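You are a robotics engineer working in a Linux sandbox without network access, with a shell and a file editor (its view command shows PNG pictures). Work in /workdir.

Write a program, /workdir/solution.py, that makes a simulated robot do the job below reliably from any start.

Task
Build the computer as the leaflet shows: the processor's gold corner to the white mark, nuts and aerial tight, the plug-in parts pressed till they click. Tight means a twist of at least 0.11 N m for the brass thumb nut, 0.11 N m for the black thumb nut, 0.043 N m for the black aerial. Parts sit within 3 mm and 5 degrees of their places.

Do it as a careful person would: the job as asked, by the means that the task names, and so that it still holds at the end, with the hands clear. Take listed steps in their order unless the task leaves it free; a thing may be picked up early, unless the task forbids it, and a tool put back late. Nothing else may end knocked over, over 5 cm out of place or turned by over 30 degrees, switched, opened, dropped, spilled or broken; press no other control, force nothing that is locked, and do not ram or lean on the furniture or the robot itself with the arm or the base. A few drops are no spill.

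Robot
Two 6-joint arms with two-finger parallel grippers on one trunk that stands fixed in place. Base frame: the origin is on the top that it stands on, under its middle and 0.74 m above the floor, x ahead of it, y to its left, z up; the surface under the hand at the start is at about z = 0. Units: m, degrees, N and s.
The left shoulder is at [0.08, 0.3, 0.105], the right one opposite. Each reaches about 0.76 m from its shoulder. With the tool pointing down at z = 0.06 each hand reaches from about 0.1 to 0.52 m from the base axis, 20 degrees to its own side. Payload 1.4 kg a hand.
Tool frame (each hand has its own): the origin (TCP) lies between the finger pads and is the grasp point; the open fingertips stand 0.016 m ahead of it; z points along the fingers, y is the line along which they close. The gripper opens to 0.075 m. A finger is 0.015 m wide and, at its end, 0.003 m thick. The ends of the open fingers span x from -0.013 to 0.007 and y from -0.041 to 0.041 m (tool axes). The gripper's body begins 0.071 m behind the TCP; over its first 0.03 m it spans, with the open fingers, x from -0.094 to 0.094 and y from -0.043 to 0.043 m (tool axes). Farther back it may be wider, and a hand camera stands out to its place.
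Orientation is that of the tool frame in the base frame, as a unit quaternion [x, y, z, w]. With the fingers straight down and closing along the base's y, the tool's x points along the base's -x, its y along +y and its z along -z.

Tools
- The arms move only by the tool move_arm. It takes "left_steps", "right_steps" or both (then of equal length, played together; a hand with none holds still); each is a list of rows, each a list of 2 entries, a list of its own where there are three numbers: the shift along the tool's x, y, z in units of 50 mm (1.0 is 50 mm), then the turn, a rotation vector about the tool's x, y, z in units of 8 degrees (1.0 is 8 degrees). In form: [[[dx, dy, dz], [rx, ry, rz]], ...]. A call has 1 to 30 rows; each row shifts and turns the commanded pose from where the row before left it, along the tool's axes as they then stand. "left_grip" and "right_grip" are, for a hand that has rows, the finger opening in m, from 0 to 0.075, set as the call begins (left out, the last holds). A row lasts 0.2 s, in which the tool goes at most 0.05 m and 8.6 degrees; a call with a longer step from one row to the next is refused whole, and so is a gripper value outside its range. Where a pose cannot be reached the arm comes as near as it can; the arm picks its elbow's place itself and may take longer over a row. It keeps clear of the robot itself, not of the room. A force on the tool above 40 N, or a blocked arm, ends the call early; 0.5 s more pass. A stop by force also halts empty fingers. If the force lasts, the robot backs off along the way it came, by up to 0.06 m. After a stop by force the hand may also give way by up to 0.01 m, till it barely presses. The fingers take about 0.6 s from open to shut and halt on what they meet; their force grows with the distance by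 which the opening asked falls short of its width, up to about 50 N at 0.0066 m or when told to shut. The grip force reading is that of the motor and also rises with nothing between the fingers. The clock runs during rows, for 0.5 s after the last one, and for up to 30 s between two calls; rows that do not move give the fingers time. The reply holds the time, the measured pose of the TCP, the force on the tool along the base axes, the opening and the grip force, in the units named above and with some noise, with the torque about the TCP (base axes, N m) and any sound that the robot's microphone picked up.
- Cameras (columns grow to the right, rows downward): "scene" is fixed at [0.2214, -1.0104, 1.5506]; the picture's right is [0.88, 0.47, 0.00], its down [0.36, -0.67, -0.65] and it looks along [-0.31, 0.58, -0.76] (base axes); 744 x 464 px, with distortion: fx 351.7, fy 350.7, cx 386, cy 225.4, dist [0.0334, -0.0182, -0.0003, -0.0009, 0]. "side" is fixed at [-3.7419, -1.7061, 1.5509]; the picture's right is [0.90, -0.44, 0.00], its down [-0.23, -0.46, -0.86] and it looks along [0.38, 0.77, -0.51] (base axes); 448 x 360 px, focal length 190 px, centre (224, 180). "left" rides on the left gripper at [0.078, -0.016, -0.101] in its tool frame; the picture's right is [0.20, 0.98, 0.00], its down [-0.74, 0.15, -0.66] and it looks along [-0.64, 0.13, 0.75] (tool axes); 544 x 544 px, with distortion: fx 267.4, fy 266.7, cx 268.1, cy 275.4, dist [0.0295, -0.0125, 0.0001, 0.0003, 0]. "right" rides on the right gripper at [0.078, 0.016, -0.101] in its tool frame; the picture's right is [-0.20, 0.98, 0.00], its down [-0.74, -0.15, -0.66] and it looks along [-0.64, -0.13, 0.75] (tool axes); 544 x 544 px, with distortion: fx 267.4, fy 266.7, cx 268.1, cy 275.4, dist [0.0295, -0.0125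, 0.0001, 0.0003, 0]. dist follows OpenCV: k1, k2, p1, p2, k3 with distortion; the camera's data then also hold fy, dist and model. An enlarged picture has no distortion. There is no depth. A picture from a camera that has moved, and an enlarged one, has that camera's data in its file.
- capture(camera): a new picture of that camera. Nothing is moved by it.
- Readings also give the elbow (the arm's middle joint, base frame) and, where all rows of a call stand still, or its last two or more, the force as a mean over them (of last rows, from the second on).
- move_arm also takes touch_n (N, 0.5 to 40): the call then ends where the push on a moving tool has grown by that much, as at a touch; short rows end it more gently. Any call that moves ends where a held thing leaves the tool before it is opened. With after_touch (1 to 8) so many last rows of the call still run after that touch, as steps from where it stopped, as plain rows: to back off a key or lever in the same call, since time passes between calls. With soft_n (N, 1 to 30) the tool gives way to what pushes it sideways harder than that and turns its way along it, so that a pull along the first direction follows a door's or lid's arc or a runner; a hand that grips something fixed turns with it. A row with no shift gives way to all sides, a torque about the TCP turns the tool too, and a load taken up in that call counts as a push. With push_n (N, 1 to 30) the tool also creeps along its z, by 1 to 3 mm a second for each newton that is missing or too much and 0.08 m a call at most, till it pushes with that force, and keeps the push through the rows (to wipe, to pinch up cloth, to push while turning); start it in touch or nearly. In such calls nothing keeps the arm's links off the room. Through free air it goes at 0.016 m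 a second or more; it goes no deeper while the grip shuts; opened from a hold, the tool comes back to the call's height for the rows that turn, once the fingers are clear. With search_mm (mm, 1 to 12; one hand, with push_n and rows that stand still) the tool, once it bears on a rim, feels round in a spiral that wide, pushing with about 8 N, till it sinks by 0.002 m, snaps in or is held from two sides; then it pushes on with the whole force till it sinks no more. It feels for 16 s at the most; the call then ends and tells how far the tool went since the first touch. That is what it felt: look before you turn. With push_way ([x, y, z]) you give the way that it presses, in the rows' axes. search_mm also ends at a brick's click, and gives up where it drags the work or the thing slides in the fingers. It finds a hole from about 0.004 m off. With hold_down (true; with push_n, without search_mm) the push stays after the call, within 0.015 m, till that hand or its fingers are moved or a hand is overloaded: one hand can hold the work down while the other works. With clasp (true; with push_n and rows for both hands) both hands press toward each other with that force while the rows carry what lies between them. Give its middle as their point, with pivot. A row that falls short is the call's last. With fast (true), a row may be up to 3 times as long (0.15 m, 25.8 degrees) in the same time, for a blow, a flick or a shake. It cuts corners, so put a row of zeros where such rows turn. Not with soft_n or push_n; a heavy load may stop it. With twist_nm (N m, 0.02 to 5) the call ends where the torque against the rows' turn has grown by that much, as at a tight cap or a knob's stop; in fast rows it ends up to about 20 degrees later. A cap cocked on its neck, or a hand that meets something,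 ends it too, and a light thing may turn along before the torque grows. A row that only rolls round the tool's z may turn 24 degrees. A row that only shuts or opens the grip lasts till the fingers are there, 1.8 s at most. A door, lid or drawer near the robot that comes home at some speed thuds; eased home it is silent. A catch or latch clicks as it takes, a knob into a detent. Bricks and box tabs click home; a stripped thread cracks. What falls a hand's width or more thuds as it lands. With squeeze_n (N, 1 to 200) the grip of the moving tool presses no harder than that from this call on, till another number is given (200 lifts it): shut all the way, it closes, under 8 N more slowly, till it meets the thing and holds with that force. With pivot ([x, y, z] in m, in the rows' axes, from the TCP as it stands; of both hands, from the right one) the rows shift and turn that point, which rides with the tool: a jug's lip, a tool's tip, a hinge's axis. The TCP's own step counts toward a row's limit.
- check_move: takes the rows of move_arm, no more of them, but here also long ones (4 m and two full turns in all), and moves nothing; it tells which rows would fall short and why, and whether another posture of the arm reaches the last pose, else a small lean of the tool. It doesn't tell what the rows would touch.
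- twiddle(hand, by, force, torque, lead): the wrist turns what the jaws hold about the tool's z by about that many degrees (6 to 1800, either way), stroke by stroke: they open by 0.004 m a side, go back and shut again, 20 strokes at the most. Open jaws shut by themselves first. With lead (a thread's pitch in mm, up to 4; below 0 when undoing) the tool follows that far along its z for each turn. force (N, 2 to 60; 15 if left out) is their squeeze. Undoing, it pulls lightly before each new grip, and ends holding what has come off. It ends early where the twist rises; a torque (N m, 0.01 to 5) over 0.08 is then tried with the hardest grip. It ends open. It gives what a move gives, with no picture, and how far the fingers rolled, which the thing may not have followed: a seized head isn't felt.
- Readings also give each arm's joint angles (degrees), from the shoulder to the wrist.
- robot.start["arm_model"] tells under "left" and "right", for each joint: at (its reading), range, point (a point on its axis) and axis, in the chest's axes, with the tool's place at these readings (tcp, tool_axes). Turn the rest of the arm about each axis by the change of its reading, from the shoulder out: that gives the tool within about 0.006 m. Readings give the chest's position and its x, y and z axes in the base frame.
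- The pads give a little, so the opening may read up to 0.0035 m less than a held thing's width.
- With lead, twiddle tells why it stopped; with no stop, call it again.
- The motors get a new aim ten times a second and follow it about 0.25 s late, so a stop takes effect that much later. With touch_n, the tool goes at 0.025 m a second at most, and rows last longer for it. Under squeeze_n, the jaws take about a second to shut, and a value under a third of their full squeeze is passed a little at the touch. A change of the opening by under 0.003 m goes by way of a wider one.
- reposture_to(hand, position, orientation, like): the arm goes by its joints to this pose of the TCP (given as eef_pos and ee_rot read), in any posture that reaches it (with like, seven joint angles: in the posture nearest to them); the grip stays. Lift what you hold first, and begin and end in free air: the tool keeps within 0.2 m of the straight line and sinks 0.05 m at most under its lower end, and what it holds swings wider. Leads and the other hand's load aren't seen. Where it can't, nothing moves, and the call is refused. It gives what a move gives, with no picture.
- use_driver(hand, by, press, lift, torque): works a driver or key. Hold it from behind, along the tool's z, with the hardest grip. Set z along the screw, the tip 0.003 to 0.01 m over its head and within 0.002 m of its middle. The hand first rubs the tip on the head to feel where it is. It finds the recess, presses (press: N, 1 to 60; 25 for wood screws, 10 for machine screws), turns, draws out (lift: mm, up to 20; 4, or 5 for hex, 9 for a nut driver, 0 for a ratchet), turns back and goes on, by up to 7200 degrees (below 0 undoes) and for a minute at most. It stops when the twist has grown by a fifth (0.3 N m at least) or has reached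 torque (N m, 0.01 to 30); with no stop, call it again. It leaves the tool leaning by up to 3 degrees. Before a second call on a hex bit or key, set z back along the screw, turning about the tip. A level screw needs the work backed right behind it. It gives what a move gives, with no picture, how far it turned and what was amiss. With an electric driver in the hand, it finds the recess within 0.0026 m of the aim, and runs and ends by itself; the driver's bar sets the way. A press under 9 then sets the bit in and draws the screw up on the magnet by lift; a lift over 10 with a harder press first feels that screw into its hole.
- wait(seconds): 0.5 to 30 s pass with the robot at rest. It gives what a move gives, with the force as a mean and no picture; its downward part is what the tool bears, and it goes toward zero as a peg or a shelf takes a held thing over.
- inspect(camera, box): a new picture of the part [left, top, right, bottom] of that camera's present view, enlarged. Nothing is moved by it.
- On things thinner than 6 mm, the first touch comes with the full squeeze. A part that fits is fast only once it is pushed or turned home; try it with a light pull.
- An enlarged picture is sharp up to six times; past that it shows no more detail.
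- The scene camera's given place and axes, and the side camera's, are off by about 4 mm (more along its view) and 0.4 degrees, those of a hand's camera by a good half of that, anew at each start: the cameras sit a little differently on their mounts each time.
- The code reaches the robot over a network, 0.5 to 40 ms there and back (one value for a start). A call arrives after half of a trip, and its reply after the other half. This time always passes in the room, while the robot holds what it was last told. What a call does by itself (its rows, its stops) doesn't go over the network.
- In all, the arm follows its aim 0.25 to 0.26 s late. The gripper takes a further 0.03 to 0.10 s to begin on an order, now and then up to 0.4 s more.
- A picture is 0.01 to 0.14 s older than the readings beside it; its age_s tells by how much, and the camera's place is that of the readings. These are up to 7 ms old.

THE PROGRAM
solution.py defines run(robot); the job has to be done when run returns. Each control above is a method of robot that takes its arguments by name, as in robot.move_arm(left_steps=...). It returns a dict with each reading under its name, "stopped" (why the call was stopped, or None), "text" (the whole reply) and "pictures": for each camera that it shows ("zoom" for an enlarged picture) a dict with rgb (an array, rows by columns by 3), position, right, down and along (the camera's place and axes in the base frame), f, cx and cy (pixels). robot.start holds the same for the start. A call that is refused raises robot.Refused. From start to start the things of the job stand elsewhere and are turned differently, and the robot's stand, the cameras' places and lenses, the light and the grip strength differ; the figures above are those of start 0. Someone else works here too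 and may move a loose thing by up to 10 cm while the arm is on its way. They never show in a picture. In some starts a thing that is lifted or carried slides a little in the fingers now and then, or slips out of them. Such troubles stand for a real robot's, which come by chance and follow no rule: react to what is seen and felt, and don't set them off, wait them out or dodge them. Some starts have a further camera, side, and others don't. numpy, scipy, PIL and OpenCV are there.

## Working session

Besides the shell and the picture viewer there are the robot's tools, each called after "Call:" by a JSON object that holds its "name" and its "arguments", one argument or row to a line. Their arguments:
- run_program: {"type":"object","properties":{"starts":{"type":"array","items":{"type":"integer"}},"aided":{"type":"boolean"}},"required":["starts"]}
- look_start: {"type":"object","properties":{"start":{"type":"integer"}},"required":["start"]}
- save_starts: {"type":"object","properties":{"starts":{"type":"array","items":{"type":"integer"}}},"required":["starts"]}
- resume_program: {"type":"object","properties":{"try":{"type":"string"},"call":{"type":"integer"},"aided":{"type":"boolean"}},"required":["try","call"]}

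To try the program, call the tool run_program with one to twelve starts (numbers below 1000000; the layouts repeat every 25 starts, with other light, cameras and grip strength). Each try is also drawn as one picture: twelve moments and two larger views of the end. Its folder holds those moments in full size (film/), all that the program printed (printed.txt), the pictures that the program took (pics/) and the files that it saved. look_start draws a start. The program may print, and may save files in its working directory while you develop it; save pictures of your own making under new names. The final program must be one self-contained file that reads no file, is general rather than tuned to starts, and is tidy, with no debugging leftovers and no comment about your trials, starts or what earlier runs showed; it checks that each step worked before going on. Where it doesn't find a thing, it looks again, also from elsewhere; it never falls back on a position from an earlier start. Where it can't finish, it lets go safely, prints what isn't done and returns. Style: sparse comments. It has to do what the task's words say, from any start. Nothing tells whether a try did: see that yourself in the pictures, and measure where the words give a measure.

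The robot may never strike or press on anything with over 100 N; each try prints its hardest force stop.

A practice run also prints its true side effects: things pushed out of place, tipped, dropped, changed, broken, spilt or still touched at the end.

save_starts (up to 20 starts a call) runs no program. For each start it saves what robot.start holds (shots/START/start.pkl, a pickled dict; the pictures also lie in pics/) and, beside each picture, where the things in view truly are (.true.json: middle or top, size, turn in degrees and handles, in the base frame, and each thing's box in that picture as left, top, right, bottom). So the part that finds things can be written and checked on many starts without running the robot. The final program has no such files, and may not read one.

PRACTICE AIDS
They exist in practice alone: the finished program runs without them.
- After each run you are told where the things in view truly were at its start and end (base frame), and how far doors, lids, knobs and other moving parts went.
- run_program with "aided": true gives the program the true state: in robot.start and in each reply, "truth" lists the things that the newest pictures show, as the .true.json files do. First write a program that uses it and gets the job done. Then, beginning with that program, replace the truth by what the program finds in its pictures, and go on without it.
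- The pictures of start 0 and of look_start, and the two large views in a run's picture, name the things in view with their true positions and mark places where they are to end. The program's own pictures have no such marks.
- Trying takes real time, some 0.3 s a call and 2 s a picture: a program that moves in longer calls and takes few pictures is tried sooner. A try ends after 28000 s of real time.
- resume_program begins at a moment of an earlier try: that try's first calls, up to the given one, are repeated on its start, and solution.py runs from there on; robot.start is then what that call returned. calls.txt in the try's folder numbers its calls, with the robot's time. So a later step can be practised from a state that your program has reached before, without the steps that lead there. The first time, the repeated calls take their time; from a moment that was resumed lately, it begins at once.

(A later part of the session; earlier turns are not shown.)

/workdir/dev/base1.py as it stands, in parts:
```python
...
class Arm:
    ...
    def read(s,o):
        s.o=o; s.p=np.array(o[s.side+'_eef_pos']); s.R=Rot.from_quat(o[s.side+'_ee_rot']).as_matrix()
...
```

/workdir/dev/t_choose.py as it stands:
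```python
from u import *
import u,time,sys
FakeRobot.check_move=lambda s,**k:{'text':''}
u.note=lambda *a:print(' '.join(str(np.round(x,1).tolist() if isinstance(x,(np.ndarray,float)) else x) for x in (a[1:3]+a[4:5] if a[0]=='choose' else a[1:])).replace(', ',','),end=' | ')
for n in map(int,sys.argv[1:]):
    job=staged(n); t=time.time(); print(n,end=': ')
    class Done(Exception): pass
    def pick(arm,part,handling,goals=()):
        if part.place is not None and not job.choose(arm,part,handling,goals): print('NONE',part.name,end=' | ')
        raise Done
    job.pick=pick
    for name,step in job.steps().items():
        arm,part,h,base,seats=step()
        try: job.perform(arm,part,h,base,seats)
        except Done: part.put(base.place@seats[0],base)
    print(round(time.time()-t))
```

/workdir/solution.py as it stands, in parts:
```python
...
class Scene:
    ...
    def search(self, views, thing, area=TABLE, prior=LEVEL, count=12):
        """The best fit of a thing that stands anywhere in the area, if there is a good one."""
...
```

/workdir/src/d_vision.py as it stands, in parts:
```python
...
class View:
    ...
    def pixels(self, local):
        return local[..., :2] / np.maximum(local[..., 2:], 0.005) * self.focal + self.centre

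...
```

```bash
cd /workdir && cat src/i_screw.py src/j_job.py; cat dev/lg; cat dev/u.py
```

```text
# ---------------------------------------------------------------- screwing

PITCH = 0.7
LIGHT_SQUEEZE = 14


class Stud:
    """A hand that turns a round part on an upright stud, stroke by stroke, between two yaws."""

    def __init__(self, arm, handling, seat, grip, yaws):
        self.arm, self.handling, self.seat, self.grip = arm, handling, seat, grip
        self.first, self.last = yaws[0], yaws[-1]
        self.height = 1.5
        self.trims = {}

    def tool(self, yaw):
        return self.seat @ at(z=self.height, yaw=yaw) @ self.grip

    def yaw(self):
        middle = (self.first + self.last) / 2
        return middle + wrap(yaw_of(inv(self.seat) @ self.arm.place @ inv(self.grip)) - middle)

    def swing(self, yaw, squeeze):
        """Shuts the fingers with a force, or with 0 opens them, and turns to a yaw; returns how far clockwise that was."""
        arm, start = self.arm, self.yaw()
        stations = [arm.command]
        for between in np.linspace(start, yaw, int(abs(start - yaw) / 18) + 2)[1:]:
            joints = arm.solve(self.tool(between), stations[-1])
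            if joints is None:
                raise Trouble(f"the {arm.side} arm cannot turn that far")
            stations.append(joints + arm.trim)
        arm.send(stations, rest=1, grip=0 if squeeze else self.handling.opening, squeeze_n=squeeze or 200, fast=True)
        return start - self.yaw()

    def stroke(self, yaw, squeeze):
        """A swing that learns the trim which suits its direction."""
        arm, clockwise = self.arm, yaw < self.yaw()
        arm.trim = self.trims.get(clockwise, arm.trim)
        turned = self.swing(yaw, squeeze)
        miss = arm.steer(self.tool(yaw), PINCH, free=not squeeze) if abs(self.yaw() - yaw) < 4 else np.zeros(3)
        note("  stroke", turned, -miss, arm.opening / MM, arm.force, arm.torque @ arm.place[:3, 2])
        if not squeeze and np.abs(miss).max() > 2:
            arm.arrive(self.tool(yaw), PINCH, 2)
        self.trims[clockwise] = arm.trim
        return turned

    def effort(self):
        arm = self.arm
        by_lag = 0.87 * STIFFNESS[5] * (arm.command - arm.joints)[5]
        return (by_lag - arm.torque @ arm.place[:3, 2]) / 2 / -self.grip[2, 2]

    def tighten(self):
        """Tries the part with a hard grip, in small steps while it resists; tells whether it is tight."""
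        idle, twists = [], []
        for yaw in self.first - np.array([3, 5]):
            self.swing(yaw, 0)
            idle.append(self.effort())
        for yaw in np.arange(self.first - 9, self.last, -4):
            self.swing(yaw, self.handling.squeeze)
            twists.append(self.effort() - np.mean(idle))
            if len(twists) > 3 and (min(twists[-3:]) > self.handling.twist or np.mean(twists[-3:]) < 0.06):
                break
        note("tighten", np.array(idle), np.array(twists), self.arm.opening / MM)
        if self.arm.opening / MM < self.handling.width / 2:
            raise Trouble("there is nothing on the stud")
        return min(twists[-3:]) > self.handling.twist

    def run_down(self, left):
        """Turns a part home, some degrees away, with a grip that slips before the thread is strained; tells whether it got tight."""
        turned, trial = 0, left + 90
        while turned < left + 7 * 360:
            height = 1.5 + PITCH * max(left - turned - 540, 0) / 360
            self.height = height - 2 * (turned < left / 6)
            turned += max(self.stroke(self.last, LIGHT_SQUEEZE), 20)
            self.height = height
            self.stroke(self.first, 0)
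            if turned > trial:
                self.watch(round(turned))
                if self.tighten():
                    return True
                trial = turned + 180
        return False

    def slacken(self, angle):
        count = int(angle / (self.first - self.last)) + 1
        for _ in range(count):
            self.stroke(self.last, 0)
            self.stroke(self.last + angle / count, 200)


class Screwing(Work):
    def arc(self, arm, part, handling, grip, seat):
        """The longest run of yaws through which the hand can turn the part on its seat, clockwise."""
        def reaches(yaw, height):
            joints = arm.solve(seat @ at(z=height, yaw=yaw) @ grip)
            return joints is not None and arm.chain.margin(joints) > 2.5

        points, things, runs = hand_points(handling.opening * MM), arm.surroundings(part), [[]]
        for yaw in arm.bearing(seat[:3, 3]) - yaw_of(seat) + np.arange(110, -111, -10):
            if reaches(yaw, 8) and clearance(apply(seat @ at(z=2, yaw=yaw) @ grip, points), things) > 3:
                runs[-1].append(yaw)
            else:
                runs.append([])
        yaws = max(runs, key=len)
        return yaws if len(yaws) > 3 and reaches(yaws[len(yaws) // 3], handling.rise + 9) else []

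    def stud(self, arm, part, handling, seat):
        """Chooses the hand's lean for a stud; returns it with the stud and the yaw at which to come down."""
        arcs = {lean: self.arc(arm, part, handling, hand_pose(*handling.point, 0, lean), seat) for lean in handling.leans}
        note("arcs", [(round(a[0]), round(a[-1])) if a else None for a in arcs.values()])
        lean = max(arcs, key=lambda lean: arcs[lean] and len(arcs[lean]) + 30 * np.cos(lean * DEG) or 0)
        if not arcs[lean]:
            raise Trouble(f"there is no room to turn the {part.name}")
        return lean, Stud(arm, handling, seat, hand_pose(*handling.point, 0, lean), arcs[lean]), arcs[lean][len(arcs[lean]) // 3]

    def screw(self, arm, part, handling, base, seats, slack=0):
        """Sets a part on its stud, unless it is there already, tightens it and turns it back by slack."""
        seat = base.place @ seats[0]
        lean, stud, yaw = self.stud(arm, part, handling, seat)
        stud.watch = lambda tag="": (arm.look(apply(seat, part.shape.points)), truth(self, part, tag))
        if part.base is base:
            tool = stud.tool(yaw)
            arm.travel(raised(tool, 45), grip=handling.opening)
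            self.align(arm, [arm.look()], base)
            arm.settle(tool, PINCH, [height for height in (24, 19, 12, 6, 2, 0) if arm.solve(raised(tool, height + 3)) is not None])
            left = 0
        else:
            self.pick(arm, part, dataclasses.replace(handling, leans=(lean,)))
            self.grasp = part.local = part.local @ at(yaw=yaw_of(inv(part.local)))
            for tool, point in self.offers(arm, part, handling, base, seat @ at(yaw=yaw)):
                arm.settle(tool, point, np.r_[np.arange(arm.above(tool, point) - 3, 0, -3), 0], free=False)
                if arm.press(tool, point, 2.5) < handling.rise - 5:
                    break
            part.put(seat, base)
            left = 360 * handling.turns
            stud.watch()
        if not stud.run_down(left):
            raise Trouble(f"the {part.name} does not get tight")
        if slack:
            stud.watch("tight")
            stud.slacken(slack)
        self.withdraw(arm, handling.opening)
        if not self.sits(arm, part, seat):
            note("DOUBT")
            print(f"The {part.name} is tight, but may not be all the way down.")


# ---------------------------------------------------------------- the job

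ALL_ROUND = tuple(range(0, 360, 15))
BOARD = Handling(23.7, (72, 8, 14), (-90,), (0,), rise=14)
NUT = Handling(21, (0, 0, 14.5), ALL_ROUND, (8, 14, 20, 26, 32), rise=12.7, room=9, turns=6, twist=0.3)
PROCESSOR = Handling(38, (0, 0, 7.7), (0, 180), (0, 4), rise=2.5, tolerance=0.8)
SINK = Handling(56, (0, 0, 23), (0, 180), (-8, 0, 8, 16), rise=17, room=14)
SUPPLY = Handling(54.5, (0, 0, 34), (0, 180), (-8, 0, 8, 16), rise=9.5, room=14)
FAN = Handling(55.7, (0, 0, 10.5), (0, 90, 180, 270), (0, 8), rise=7.5, clicks=True)
MEMORY = Handling(6.2, (0, 0, 29), (0,), (8, 16, 24), rise=6, lift=26, clicks=True)
DISK = Handling(70, (0, 0, 70), (0,), (20, 27, 34), rise=22.3, lift=24, clicks=True)
CARD = Handling(9.7, (-4.05, 0, 50), (90,), (10, 16, 22, 28), rise=9.15, lift=18, clicks=True)
STICK = Handling(17, (0, 0, 42), (0,), (30, 36, 42), rise=9.3, lift=16, clicks=True)
AERIAL = Handling(9.4, (0, 0, 72), ALL_ROUND, (26, 32, 38, 44), rise=11, lift=16, turns=3, squeeze=30, twist=0.09)


class Job(Screwing):
    def steps(self):
        """The leaflet's steps: a name, the arm, the part, its handling, what it goes onto and its seats there."""
        left, right, frame, board = self.left, self.right, self.frame, self.board

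        def handiest(nuts):
            return max((nut for nut in nuts if nut.base is None), key=lambda nut: 0 if nut.place is None else right.radius(nut.place[:3, 3]))

        return {
            "main board": lambda: (left, board, BOARD, frame, [at(0, 55, 11.6)]),
            "brass nut A": lambda: (right, handiest(self.brass), NUT, board, [at(-77, 77)]),
            "brass nut B": lambda: (right, handiest(self.brass), NUT, board, [at(77, -77)]),
            "processor": lambda: (left, self.processor, PROCESSOR, board, [at(0, 28, 5.3)]),
            "heat sink": lambda: (left, self.sink, SINK, board, [at(0, 28, 9.3, yaw) for yaw in (0, 180)]),
            "far black nut": lambda: (right, handiest(self.black), NUT, board, [at(43, 28, 41.3)]),
            "near black nut": lambda: (right, handiest(self.black), NUT, board, [at(-43, 28, 41.3)]),
            "power supply": lambda: (right, self.supply, SUPPLY, frame, [at(42, -98, 1)]),
            "fan": lambda: (left, self.fan, FAN, board, [at(0, 28, 41.3, yaw) for yaw in (0, 90, 180, 270)]),
            "first memory stick": lambda: (right, self.memory[0], MEMORY, board, [at(3.2, -30)]),
            "second memory stick": lambda: (right, self.memory[1], MEMORY, board, [at(3.2, -55)]),
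            "first disk": lambda: (right, self.disks[0], DISK, frame, [at(-42, -98, 1)]),
            "second disk": lambda: (right, self.disks[1], DISK, frame, [at(-80, -98, 1)]),
            "network card": lambda: (right, self.card, CARD, board, [at(-76, 8)]),
            "boot stick": lambda: (right, self.stick, STICK, board, [at(72, 30, 23.5)]),
            "aerial": lambda: (right, self.aerial, AERIAL, board, [at(72, -2, 28)]),
        }

    def perform(self, arm, part, handling, *where):
        for last in (False, False, True):
            try:
                return (self.screw if handling.turns else self.mount)(arm, part, handling, *where)
            except Trouble as trouble:
                note("RETRY", str(trouble))
                self.let_go(arm, part, handling)
                if last:
                    raise
                print(f"Trying again, as {trouble}.")

    def park(self):
        for arm in (self.left, self.right):
            with contextlib.suppress(Trouble):
                arm.park()


def run(robot):
    job = Job(robot)
    undone = [name for name, *_ in job.steps()]
    try:
        job.survey()
        for name, *step in job.steps():
            note("=====", name, _TIME[0])
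            job.perform(*step)
            undone.remove(name)
    except (Trouble, robot.Refused) as trouble:
        print(f"Stopped, as {trouble}. Not done: {', '.join(undone)}.")
    else:
        print("The computer is built.")
    job.park()
#!/bin/bash
# lg RUN [from-pattern] : log without settle lines
sed -n "/===== ${2:-}/,\$p" /workdir/runs/$1/log.txt | grep -v '  settle' | awk '{k=$1 $2; if (($2=="held"||$2=="base") && seen[k]++) next; print}' | cut -c1-${W:-220}
import pickle,cv2,numpy as np,glob
def load(run):
    L=pickle.load(open(glob.glob(f'/workdir/runs/{run}*/log.pkl')[0],'rb'))
    for e in L:
        if 'png' in e: e['cam']['rgb']=cv2.imdecode(e['png'],1)[...,::-1].copy()
    return L
def show(ims,out='a',cols=3,labels=None,scale=1,gamma=1):
    h=max(i.shape[0] for i in ims);w=max(i.shape[1] for i in ims);cols=min(cols,len(ims))
    W=np.zeros((h*((len(ims)+cols-1)//cols),w*cols,3),np.uint8)
    for k,i in enumerate(ims):
        i=np.ascontiguousarray(i).copy()
        if i.ndim==2: i=np.dstack([i]*3).copy()
        if gamma!=1: i=(255*(i/255.)**gamma).astype(np.uint8)
        if labels is not None: cv2.putText(i,str(labels[k]),(3,14),0,0.5,(255,255,0),1)
        W[h*(k//cols):h*(k//cols)+i.shape[0],w*(k%cols):w*(k%cols)+i.shape[1]]=i
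    if scale!=1: W=cv2.resize(W,None,fx=scale,fy=scale,interpolation=cv2.INTER_AREA if scale<1 else cv2.INTER_CUBIC)
    cv2.imwrite(f'/workdir/tmp/{out}.png',W[...,::-1])
for _f in sorted(glob.glob('/workdir/src/[a-y]_*.py')): exec(compile(open(_f).read(),_f,'exec'))
np.set_printoptions(suppress=True,linewidth=200,precision=3)
def camT(c): return pose(c['position'],Rotation.from_matrix(np.array([c['right'],c['down'],c['along']]).T).as_matrix())
def V(e): return View(e['cam'],camT(e['cam']))
def draw(v,items,k=1,gamma=.8,crop=None):
    im=cv2.resize((255*(v.rgb/255.)**gamma).astype(np.uint8),None,fx=k,fy=k,interpolation=cv2.INTER_CUBIC)
    for n,(s,p) in enumerate(items):
        pts,_=v.outline(s,p,[Thing('',it[0],local=it[1]) for m,it in enumerate(items) if m!=n])
        for x,y in (v.project(apply(p,pts))+.5)*k-.5:
            cv2.circle(im,(int(x*16),int(y*16)),10,[(255,0,0),(255,0,255),(0,255,0),(255,255,0),(0,255,255)][n%5],-1,cv2.LINE_AA,4)
    return im
def rectify(v,place,z,x0,x1,y0,y1,k=6,grid=10,axes='xy',gamma=.7):
    a,b=np.meshgrid(np.arange(x0,x1,1/k),np.arange(y1,y0,-1/k))
    P={'xy':np.dstack([a,b,z+0*a]),'xz':np.dstack([a,z+0*a,b]),'yz':np.dstack([z+0*a,a,b])}[axes]
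    px=v.project(apply(place,P*MM)).astype(np.float32)
    im=cv2.remap((255*(v.rgb/255.)**gamma).astype(np.uint8),px,None,cv2.INTER_CUBIC); o=im.copy()
    for x in range(int(np.ceil(x0/grid)*grid),int(x1),grid): cv2.line(o,(int((x-x0)*k),0),(int((x-x0)*k),9999),(255,255,0),1)
    for y in range(int(np.ceil(y0/grid)*grid),int(y1),grid): cv2.line(o,(0,int((y1-y)*k)),(9999,int((y1-y)*k)),(255,255,0),1)
    im=cv2.addWeighted(im,.7,o,.3,0)
    for x in range(int(np.ceil(x0/grid)*grid),int(x1),grid): cv2.putText(im,str(x),(int((x-x0)*k)+1,im.shape[0]-3),0,.4,(255,0,0),1)
    for y in range(int(np.ceil(y0/grid)*grid),int(y1),grid): cv2.putText(im,str(y),(1,int((y1-y)*k)-2),0,.4,(255,0,0),1)
    return im
def truth(e,name,n=0):
    t=[t for t in e['truth'] if t['name']==name][n]
    return at(t['centre'][0]*1000,t['centre'][1]*1000,t['foot_top_z'][0]*1000,t['yaw']+90)
def tw(t): return np.r_[t[:3]/MM,t[3:]/DEG].round(2)
def tri(obs):
    A=np.zeros((3,3));b=np.zeros(3);rs=[]
    for v,place,px in obs:
        c=inv(place)@v.camera; r=unit(c[:3,:3]@np.r_[(np.array(px)-v.centre)/v.focal,1]); M=np.eye(3)-np.outer(r,r);A+=M;b+=M@c[:3,3];rs.append((M,c[:3,3]))
    p=np.linalg.solve(A,b); return (p/MM).round(1),np.round([np.linalg.norm(M@(p-c))/MM for M,c in rs],1)
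def visible(v,shape,place,others=()):
    eye=(inv(place)@v.camera)[:3,3]; points=shape.edges(eye)
    keep=np.flatnonzero(v.shows(v.project(apply(place,points))))
    keep=keep[~shape.hides(eye,points[keep],-0.04*MM)]
    for other,op in others:
        into=inv(op)@place; keep=keep[~other.hides(apply(into,eye),apply(into,points[keep]),0.4*MM)]
    return keep,eye
def bundle(make,par,groups,fixed=(),reaches=(2,1.2,.8,.5,.3,0,0),sig=2.0,arg=False,quiet=False):
    """groups: dicts with views, place, anchor, prior, others(optional, relative to place)"""
    names=[k for k in par if k not in fixed]; p0=dict(par); n=len(names)
    for reach in reaches:
        cache={}
        def shapes(v):
            key=getattr(v,'arg',None) if arg else None
            if key not in cache:
                mk=(lambda p:make(p,key)) if arg else make
                cache[key]=(mk(par),[mk({**par,k:par[k]+1e-5}) for k in names])
            return cache[key]
        data=[]
        for g in groups:
            parts=[]
            for v in g['views']:
                S,D=shapes(v)
                keep,eye=visible(v,S,g['place'],g.get('others',()))
                if len(keep)<3: continue
                pts=S.edges(eye)[keep]; px,nr=v.normals(g['place'],pts,S.tangents[keep])
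                depth=np.median(apply(inv(v.camera)@g['place'],pts)[:,2]); span=float(np.clip(reach*MM*v.focal[0]/depth,2.5,60))
                J=v.jacobian(g['place'],pts,nr)
                G=np.array([((d.edges(eye)[keep]-pts)/1e-5*J[:,:3]).sum(1) for d in D]).T
                parts.append((*v.steps(px,nr,int(span)+2),J,G,np.full(len(pts),span/2)))
            data.append([np.concatenate(x) for x in zip(*parts)])
        dp=np.zeros(n); tws=[np.zeros(6) for g in groups]
        for shrink in .85**np.arange(8):
            H=np.eye(n)/sig**2; b=np.array([p0[k]-par[k] for k in names])/sig**2; st=[]
            for g,(off,w,J,G,wd),t in zip(groups,data,tws):
                aim,tr=match(off,w,J@t+G@dp,np.maximum(wd*shrink,.8)); g['share']=np.mean(tr>.4); g['rms']=np.sqrt(np.sum(tr*(aim-J@t-G@dp)**2)/tr.sum()); tr=tr/1.5**2
                A=(J.T*tr)@J+g['prior']; g['info']=A; a=J.T@(tr*aim)+g['prior']@twist_between(g['place'],g['anchor']); B=(J.T*tr)@G
                Ai=np.linalg.inv(A); H+=(G.T*tr)@G-B.T@Ai@B; b+=G.T@(tr*aim)-B.T@Ai@a; st.append((Ai,a,B))
            dp=np.linalg.solve(H,b); tws=[Ai@(a-B@dp) for Ai,a,B in st]
        for k,d in zip(names,dp): par[k]+=d
        for g,t in zip(groups,tws): g['place']=nudged(g['place'],t)
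    sd=np.sqrt(np.diag(np.linalg.inv(H)))
    if not quiet:
        print(', '.join(f'{k}={par[k]:.2f}'+(f'(±{s:.1f})' if s>.15 else '') for k,s in zip(names,sd)))
        print('share',np.round([g['share'] for g in groups],2)[:30],'rms',np.round(np.mean([g['rms'] for g in groups]),2))
    return par
NOM={s:pose([.0782,-k*.0162,-.1003],Rotation.from_matrix(np.array([[k*.2028,.9792,0],[-.7385,k*.1527,-.6566],[-.643,k*.1336,.7542]]).T).as_matrix()) for s,k in (('left',1),('right',-1))}
def loadv(run):
    L=load(run); M=dict(NOM)
    for side in M:
        es=[e for e in L if e['tag']=='finger' and e['side']==side]
        if es: M[side]=inv(fit_edges([View(es[3]['cam'],np.eye(4))],finger_shape(es[3]['opening']),inv(NOM[side]),spread(2,2,2,.25,.25,.25),7).place)
    for e in L:
        e['v']=V(e); e['mount']=M[e['side']]; e['v'].mask_hand(M[e['side']],e['opening'])
    return L
def find(L,name,n=0):
    out={}
    for e in L:
        for t in e['truth']:
            if t['name']==name: out[tuple(t['centre'])]=at(t['centre'][0]*1000,t['centre'][1]*1000,t['foot_top_z'][0]*1000,t['yaw']+90)
    return list(out.values())[n] if n is not None else list(out.values())
def pairs(L,tag):
    es=[e for e in L if e['tag']==tag]
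    return [(a,b) for a,b in zip(es[::2],es[1::2])]
def stream(path):
    out=[]
    with open(path,'rb') as f:
        while True:
            try: out.append(pickle.load(f))
            except EOFError: return out
def rundir(run): return sorted(glob.glob(f'/workdir/runs/{run}'))[-1]
def calls(run): return stream(rundir(run)+'/calls.pkl')
def kept(run): return stream(rundir(run)+'/keep.pkl')
def loadc(run):
    L=loadv(run); obs=[o for o in pickle.load(open('/workdir/tmp/obs.pkl','rb')) if o['run']==run]
    s=pickle.load(open(f"/workdir/shots/{run.split('start')[1]}/start.pkl",'rb'))
    for side in NOM:
        cal=Calibration(Chain(s['arm_model'][side],np.array([0,0,.105])))
        for o in obs:
            if o['side']==side: cal.add(o['tag'],o['P']@at(z=3*(o['tag']=='frame')),spread(1,1,1,.1,.1,.3),cal.chain.inverse(o['tool']),o['mount']@o['rel'],o['info'])
        for e in L:
            if e['side']==side: e['tool']=cal.tool(cal.chain.inverse(pose(e['p'],e['R']))); e['v'].camera=e['tool']@e['mount']; e['cal']=cal
    return L
def groups_for(tag,name,S,runs=(1,4,20),n=0,off=np.eye(4),prior=(2,2,1.5,.25,.25,2)):
    G=[]
    for r in runs:
        L=loadc(f'008_start{r}')
        for a,b in pairs(L,tag):
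            P=min(find(L,name,None),key=lambda P:np.linalg.norm(b['v'].project(P[:3,3])-272))@off
            f=fit_edges([b['v']],S,P,spread(*prior),4)
            G.append(dict(views=[b['v']],place=f.place,anchor=P,prior=spread(*prior)))
    return G
class FakeRobot:
    def __init__(s,n=1): s.start=pickle.load(open(f'/workdir/shots/{n}/start.pkl','rb'))
def layout(n):
    import json
    out={}
    for t in {(t['name'],tuple(t['centre'])):t for f in glob.glob(f'/workdir/shots/{n}/pics/000_*.true.json') for t in json.load(open(f))['things'] if 'centre' in t and 'foot_top_z' in t}.values():
        out.setdefault(t['name'],[]).append(at(t['centre'][0]*1000,t['centre'][1]*1000,t['foot_top_z'][0]*1000,t['yaw']+90))
    return out
def picmap(run):
    fs=sorted((int(p.split('/')[-1].split('_')[0]),p) for p in glob.glob(rundir(run)+'/pics/*.png'))
    ks=[c[0] for c in calls(run) if c[1] in ('capture','inspect') and 'pictures' in c[3]]
    return dict(zip(ks[::-1],[p for n,p in fs][::-1]))
def views(run, only=None):
    d=rundir(run); C={c[0]:c for c in calls(run)}; out=[]
    pics=picmap(run)
    ks=[k for k in kept(run) if k['tag']=='view']; off=0
    for k in ks:
        if only is not None and k['call'] not in only: continue
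        o=C[k['call']][3]; p=dict(list(o['pictures'].values())[0]); p['rgb']=cv2.imread(pics[k['call']+off])[...,::-1]
        v=View(p,k['camera']); v.mask_hand(k['mount'],k['opening']); v.__dict__.update({a:b for a,b in k.items() if a!='camera'}); v.truth=o.get('truth'); out.append(v)
    return out
def tp(t): return tw(np.r_[t[:3, 3], rotvec(t)])
class Replay:
    class Refused(Exception): pass
    def __init__(s,run):
        s.C=calls(run); s.k=0; s.pics=picmap(run); s.start=s.fill(0); s.truth={}
        for c in s.C:
            for t in c[3].get('truth') or []: s.truth.setdefault(t['name'],{})[tuple(np.round(t['centre'][:2],2))]=at(t['centre'][0]*1000,t['centre'][1]*1000,t['foot_top_z'][0]*1000,t['yaw']+90)
    def fill(s,k):
        o=s.C[k][3]
        for n,p in o.get('pictures',{}).items():
            f=s.pics.get(k); p['rgb']=cv2.imread(f)[...,::-1] if f else np.zeros((544,544,3),np.uint8)
        return o
    def __getattr__(s,name):
        def call(**kw):
            if name=='check_move': return {'text':''}
            if name in('capture','inspect'):
                s.k+=1
                while s.C[s.k][1] not in ('capture','inspect'): s.k+=1
            else:
                while s.k+1<len(s.C) and s.C[s.k+1][1] not in ('capture','inspect'): s.k+=1
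                if s.C[s.k][1] in ('capture','inspect'): raise EOFError
            return s.fill(s.k)
        return call
def note(*a): print(*[np.round(x, 2).tolist() if isinstance(x, (np.ndarray, float)) else x for x in a])

SHAPES={t.name:t.shape for t in Scene(FakeRobot()).things}
def overlay(v,names=None,k=1):
    its=[(SHAPES[n],p) for n,p,h in v.things if p is not None and n!='robot' and (names is None or n in names)]
    return draw(v,its,k)[::-1,::-1]
def peek(run,cs=None,last=6,names=None,raw=False,out='a',cols=3,scale=1,gamma=.8):
    ks=[k['call'] for k in kept(run) if k['tag']=='view']; vs=views(run,cs or ks[-last:])
    after={k['view']:k for k in kept(run) if k['tag']=='after'}
    for v in vs:
        if v.call in after: v.things=after[v.call]['things']; v.camera=after[v.call]['camera']
    show([(255*(v.rgb[::-1,::-1]/255.)**gamma).astype(np.uint8) if raw else overlay(v,names) for v in vs],labels=[v.call for v in vs],out=out,cols=cols,scale=scale)
def track(run,side):
    C=calls(run); s=C[0][3]; ch=Chain(s['arm_model'][side],np.array(s['chest position']))
    rd=lambda o:pose(o[side+'_eef_pos'],Rotation.from_quat(o[side+'_ee_rot']).as_matrix())
    T=rd(s); out=[]
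    for n,name,kw,o in C[1:]:
        if side+'_steps' in kw:
            for a,b in kw[side+'_steps']: T=T@pose(np.array(a)*.05,rot(np.array(b)*8*DEG))
            q0=np.array(o[side+'_joint angles'])[MOVING_JOINTS]*DEG
            out.append((n,ch.inverse(T,q0)/DEG,ch.inverse(rd(o),q0)/DEG,q0/DEG,o))
    return ch,out
def staged(n,cls=None):
    job=(cls or Job)(FakeRobot(n)); L=layout(n)
    def P(name,k=0,z=None):
        p=L[name][k].copy()
        if z is not None: p[2,3]=z*MM
        return p
    for t,name in ((job.frame,'computer frame'),(job.board,'main board'),(job.processor,'processor'),(job.sink,'heat sink'),(job.fan,'cooling fan'),(job.supply,'power supply')):
        if name in L: t.put(P(name,0,t.height))
    for ts,name in ((job.brass,'brass thumb nut'),(job.black,'black thumb nut')):
        for k,t in enumerate(ts):
            if k<len(L.get(name,[])): t.put(P(name,k))
    job.frame.put(at(350,0,6.5))
    m=max(L['memory stick'],key=lambda p:p[1,3]); job.stand.put(m@at(0,-66,-8))
    return job
def aviews(run,cs):
    vs=views(run,cs); after={k['view']:k for k in kept(run) if k['tag']=='after'}
    for v in vs:
        v.before=v.things; v.camera0=v.camera
        if v.call in after: v.things=after[v.call]['things']; v.camera=after[v.call]['camera']
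    return vs
def placeof(v,name,k=None):
    c=[(h,p) for n,p,h in v.things if n==name and p is not None]
    return max(c,key=lambda c:c[0])[1] if k is None else c[k][1]
def crop(v,point,half=45,size=400,items=(),gamma=.7):
    import copy
    c=v.project(point); k=size/(2*half); w=copy.copy(v)
    M=np.array([[k,0,-k*(c[0]-half)],[0,k,-k*(c[1]-half)]])
    w.rgb=cv2.warpAffine(v.rgb,M,(size,size),flags=cv2.INTER_CUBIC); w.clear=cv2.warpAffine(v.clear,M,(size,size),flags=0)
    w.focal=v.focal*k; w.centre=v.centre*k+M[:,2]
    return draw(w,list(items),1,gamma)[::-1,::-1]
def tagged(run,step,tag):
    import re
    out=[];on=False
    for l in open(rundir(run)+'/log.txt'):
        if '=====' in l: on=step in l
        m=re.match(r'\[(\d+)\] '+tag,l)
        if on and m: out.append(int(m.group(1)))
    return out
def runs(pat): return [d.split('/')[-1] for d in sorted(glob.glob('/workdir/runs/'+pat))]
```

```bash
cd /workdir && python - <<'E'
import re
old=open('runs/020_start0/solution.py').read()
pat=r'^    def steps\(self.*?(?=^\n+(    )?\S|\Z)'
vs=re.search(r'^    def steps\(self, pixels.*?(?=^\n+(    )?\S|\Z)',old,re.S|re.M).group(0)
print(vs)
d=open('src/d_vision.py').read(); m=re.search(pat,d,re.S|re.M); js=m.group(0)
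open('src/d_vision.py','w').write(d[:m.start()]+vs+d[m.end():])
j=open('src/j_job.py').read(); m=re.search(r'^    def steps\(self.*?(?=^    def perform)',j,re.S|re.M)
open('src/j_job.py','w').write(j[:m.start()]+js+'\n'+j[m.end():])
E
sed -i 's/for name,step in job.steps().items():/for name,*step in job.steps():/; s/arm,part,h,base,seats=step()/arm,part,h,base,seats=step[:5]\n        if part.base is base: continue/' dev/t_choose.py
cat src/[a-y]_*.py > tmp/now.py; diff <(sed '/^import pickle as _pickle/,$d' runs/020_start0/solution.py | grep -o 'def [a-z_]*' | sort) <(grep -o 'def [a-z_]*' tmp/now.py | sort); cd dev && python t_choose.py 0 6 7 11
```

```text
    def steps(self, pixels, normals, reach, count=6):
        """The strongest steps in colour along each normal: their offsets and weights."""
        offsets = np.arange(-reach - 2, reach + 3)
        grid = pixels[:, None] + offsets[:, None] * normals[:, None]
        along = (normals[:, ::-1] * [-1, 1])[:, None]
        profile = sum(cv2.remap(self.image, (grid + k * along).astype(np.float32), None, cv2.INTER_LINEAR,
                                borderMode=cv2.BORDER_REPLICATE) for k in (-3, -1.5, 0, 1.5, 3)) / 5
        slope = np.linalg.norm(profile[:, 2:] - profile[:, :-2], axis=2)
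        before, here, after = slope[:, :-2], slope[:, 1:-1], slope[:, 2:]
        contrast = here / (6 + 0.05 * profile[:, 2:-2].mean(2))
        weight = np.where((here > before) & (here >= after), np.clip(contrast - 0.6, 0, None), 0)
        weight = weight / (weight + 1) * here / (cv2.dilate(here, np.ones((1, 7))) + 1e-6)
        where = offsets[2:-2] + 0.5 * (before - after) / np.minimum(before + after - 2 * here, -1e-6)
        best = np.argsort(-weight, axis=1)[:, :count]
        weight = np.take_along_axis(weight, best, 1)
        return np.where(weight > 0, np.take_along_axis(where, best, 1), 0), weight

9a10
> def __init__
24a26
> def awkwardness
40d41
< def cost
72d72
< def handiest
74a75
> def inside
116a118
> def reaches
137a140
> def slacken
147a151,152
> def stroke
> def stud
154a160
> def tool
161a168
> def yaw
0: main board 2.0 [30.0,18.4] | [None,(154,-26),(144,-16),(144,-16),(144,-16)] | brass nut 4.5 [0.0] | [(147,27),(147,27),(137,27),(127,37),(127,37)] | processor 3.2 [30.0,2.1] | heat sink 1.0 [30.0,22.7] | [None,None,(89,9),(109,-11),(109,-11)] | black nut 1.3 [30.0] | [None,(137,-23),(137,-23),(137,-23),(137,-23)] | black nut 0.6 [30.0] | power supply 1.2 [28.8,16.6] | fan 1.9 [30.0,5.1] | memory stick 3.7 [2.2,10.8] | memory stick 5.5 [1.2,8.4] | disk 1.4 [17.1,30.0] | disk 1.5 [30.0,13.7] | network card 2.0 [7.9,12.5] | boot stick 3.1 [15.7,15.5] | [(74,4),(94,-6),(104,-16),(104,-16)] | aerial 2.0 [30.0] | 6
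6: main board 1.8 [30.0,18.4] | [None,(154,-26),(144,-26),(144,-16),(144,-16)] | [(147,27),(147,27),(137,27),(127,37),(127,37)] | processor 3.3 [30.0,2.1] | heat sink 1.6 [26.1,23.3] | [None,None,(89,9),(109,-11),(109,-11)] | [None,(137,-23),(137,-23),(137,-23),(137,-23)] | power supply 4.6 [3.8,15.9] | fan 2.0 [30.0,5.6] | memory stick 3.7 [2.2,10.8] | memory stick 5.5 [1.2,8.4] | disk 1.4 [17.1,30.0] | disk 1.6 [30.0,13.7] | network card 2.0 [7.9,12.5] | boot stick 3.0 [15.7,15.5] | [(74,4),(94,-6),(104,-16),(104,-16)] | aerial 2.0 [30.0] | 5
7: main board 1.7 [30.0,18.4] | [None,(154,-26),(144,-26),(144,-16),(144,-16)] | [(147,27),(147,27),(137,27),(127,37),(127,37)] | processor 3.3 [30.0,2.1] | heat sink 4.8 [1.2,23.3] | [None,None,(89,9),(109,-11),(109,-11)] | black nut 1.2 [30.0] | [None,(137,-23),(137,-23),(137,-23),(137,-23)] | power supply 1.1 [30.0,16.6] | fan 2.0 [29.0,5.1] | memory stick 3.7 [2.2,10.8] | memory stick 5.5 [1.2,8.4] | disk 1.4 [17.1,30.0] | disk 1.6 [30.0,13.7] | network card 2.7 [7.9,12.5] | boot stick 3.0 [15.7,15.5] | [(74,4),(94,-6),(104,-16),(104,-16)] | aerial 2.0 [30.0] | 5
11: main board 1.8 [30.0,18.4] | [None,(154,-26),(144,-26),(144,-16),(144,-16)] | [(147,27),(147,27),(137,27),(127,37),(127,37)] | processor 3.2 [30.0,2.1] | [None,None,(89,9),(109,-11),(109,-11)] | [None,(137,-23),(137,-23),(137,-23),(137,-23)] | power supply 1.2 [30.0,16.6] | fan 1.9 [30.0,5.1] | memory stick 3.7 [2.2,10.8] | memory stick 5.5 [1.2,8.4] | disk 1.4 [17.1,30.0] | disk 1.6 [30.0,13.7] | network card 2.0 [7.9,12.5] | boot stick 3.0 [15.7,15.5] | [(74,4),(94,-6),(104,-16),(104,-16)] | aerial 2.0 [30.0] | 5
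```

```bash
cd /workdir && cat > dev/lint.py <<'E'
"""lint.py file: undefined globals, unused top-level names / attributes"""
import sys,ast,builtins,symtable,re
src=open(sys.argv[1]).read(); top=symtable.symtable(src,'s','exec')
defined={s.get_name() for s in top.get_symbols() if s.is_assigned() or s.is_imported() or s.is_namespace()}|set(dir(builtins))
def walk(t):
    for s in t.get_symbols():
        if s.is_global() and s.is_referenced() and s.get_name() not in defined: print('undefined',s.get_name(),'in',t.get_name())
        if t.get_type()=='function' and s.is_local() and not s.is_referenced() and not s.get_name().startswith(('_','.','self')) and not any(s.get_name() in c.get_identifiers() for c in t.get_children()): print('unused local',s.get_name(),'in',t.get_name())
    for c in t.get_children(): walk(c)
walk(top)
tree=ast.parse(src)
loads={n.attr for n in ast.walk(tree) if isinstance(n,ast.Attribute) and isinstance(n.ctx,ast.Load)}|{n.id for n in ast.walk(tree) if isinstance(n,ast.Name) and isinstance(n.ctx,ast.Load)}
stores={n.attr for n in ast.walk(tree) if isinstance(n,ast.Attribute) and isinstance(n.ctx,ast.Store)}|{n.name for n in ast.walk(tree) if isinstance(n,(ast.FunctionDef,ast.ClassDef))}|{n.id for n in ast.walk(tree) if isinstance(n,ast.Name) and isinstance(n.ctx,ast.Store)}
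print('unused:',sorted(n for n in stores-loads if not n.startswith('_')))
print('self/arm attrs never set:',sorted({n.attr for n in ast.walk(tree) if isinstance(n,ast.Attribute) and isinstance(n.value,ast.Name) and n.value.id in('self','arm','job','part','handling','stud','view','fit','thing')}-stores))
E
python dev/build.py && python dev/lint.py solution.py
```

```text
unused local x in rect
unused local y in rect
unused local dx in rect
unused local dy in rect
unused local z in rect
unused local opening in finger_shape
unused local side in finger_shape
unused local opening in finger_blocks
unused local sections in finger_blocks
unused local side in finger_blocks
unused local z in finger_blocks
unused local thick in finger_blocks
unused local ys in hand_points
unused local zs in hand_points
unused local views in candidates
unused local height in candidates
unused local corner in candidates
unused local without in surroundings
unused local points in travel
unused local thing in around
unused local radius in ring
unused local handling in awkwardness
unused local t0 in run
unused: ['on_level', 't0']
self/arm attrs never set: []
```

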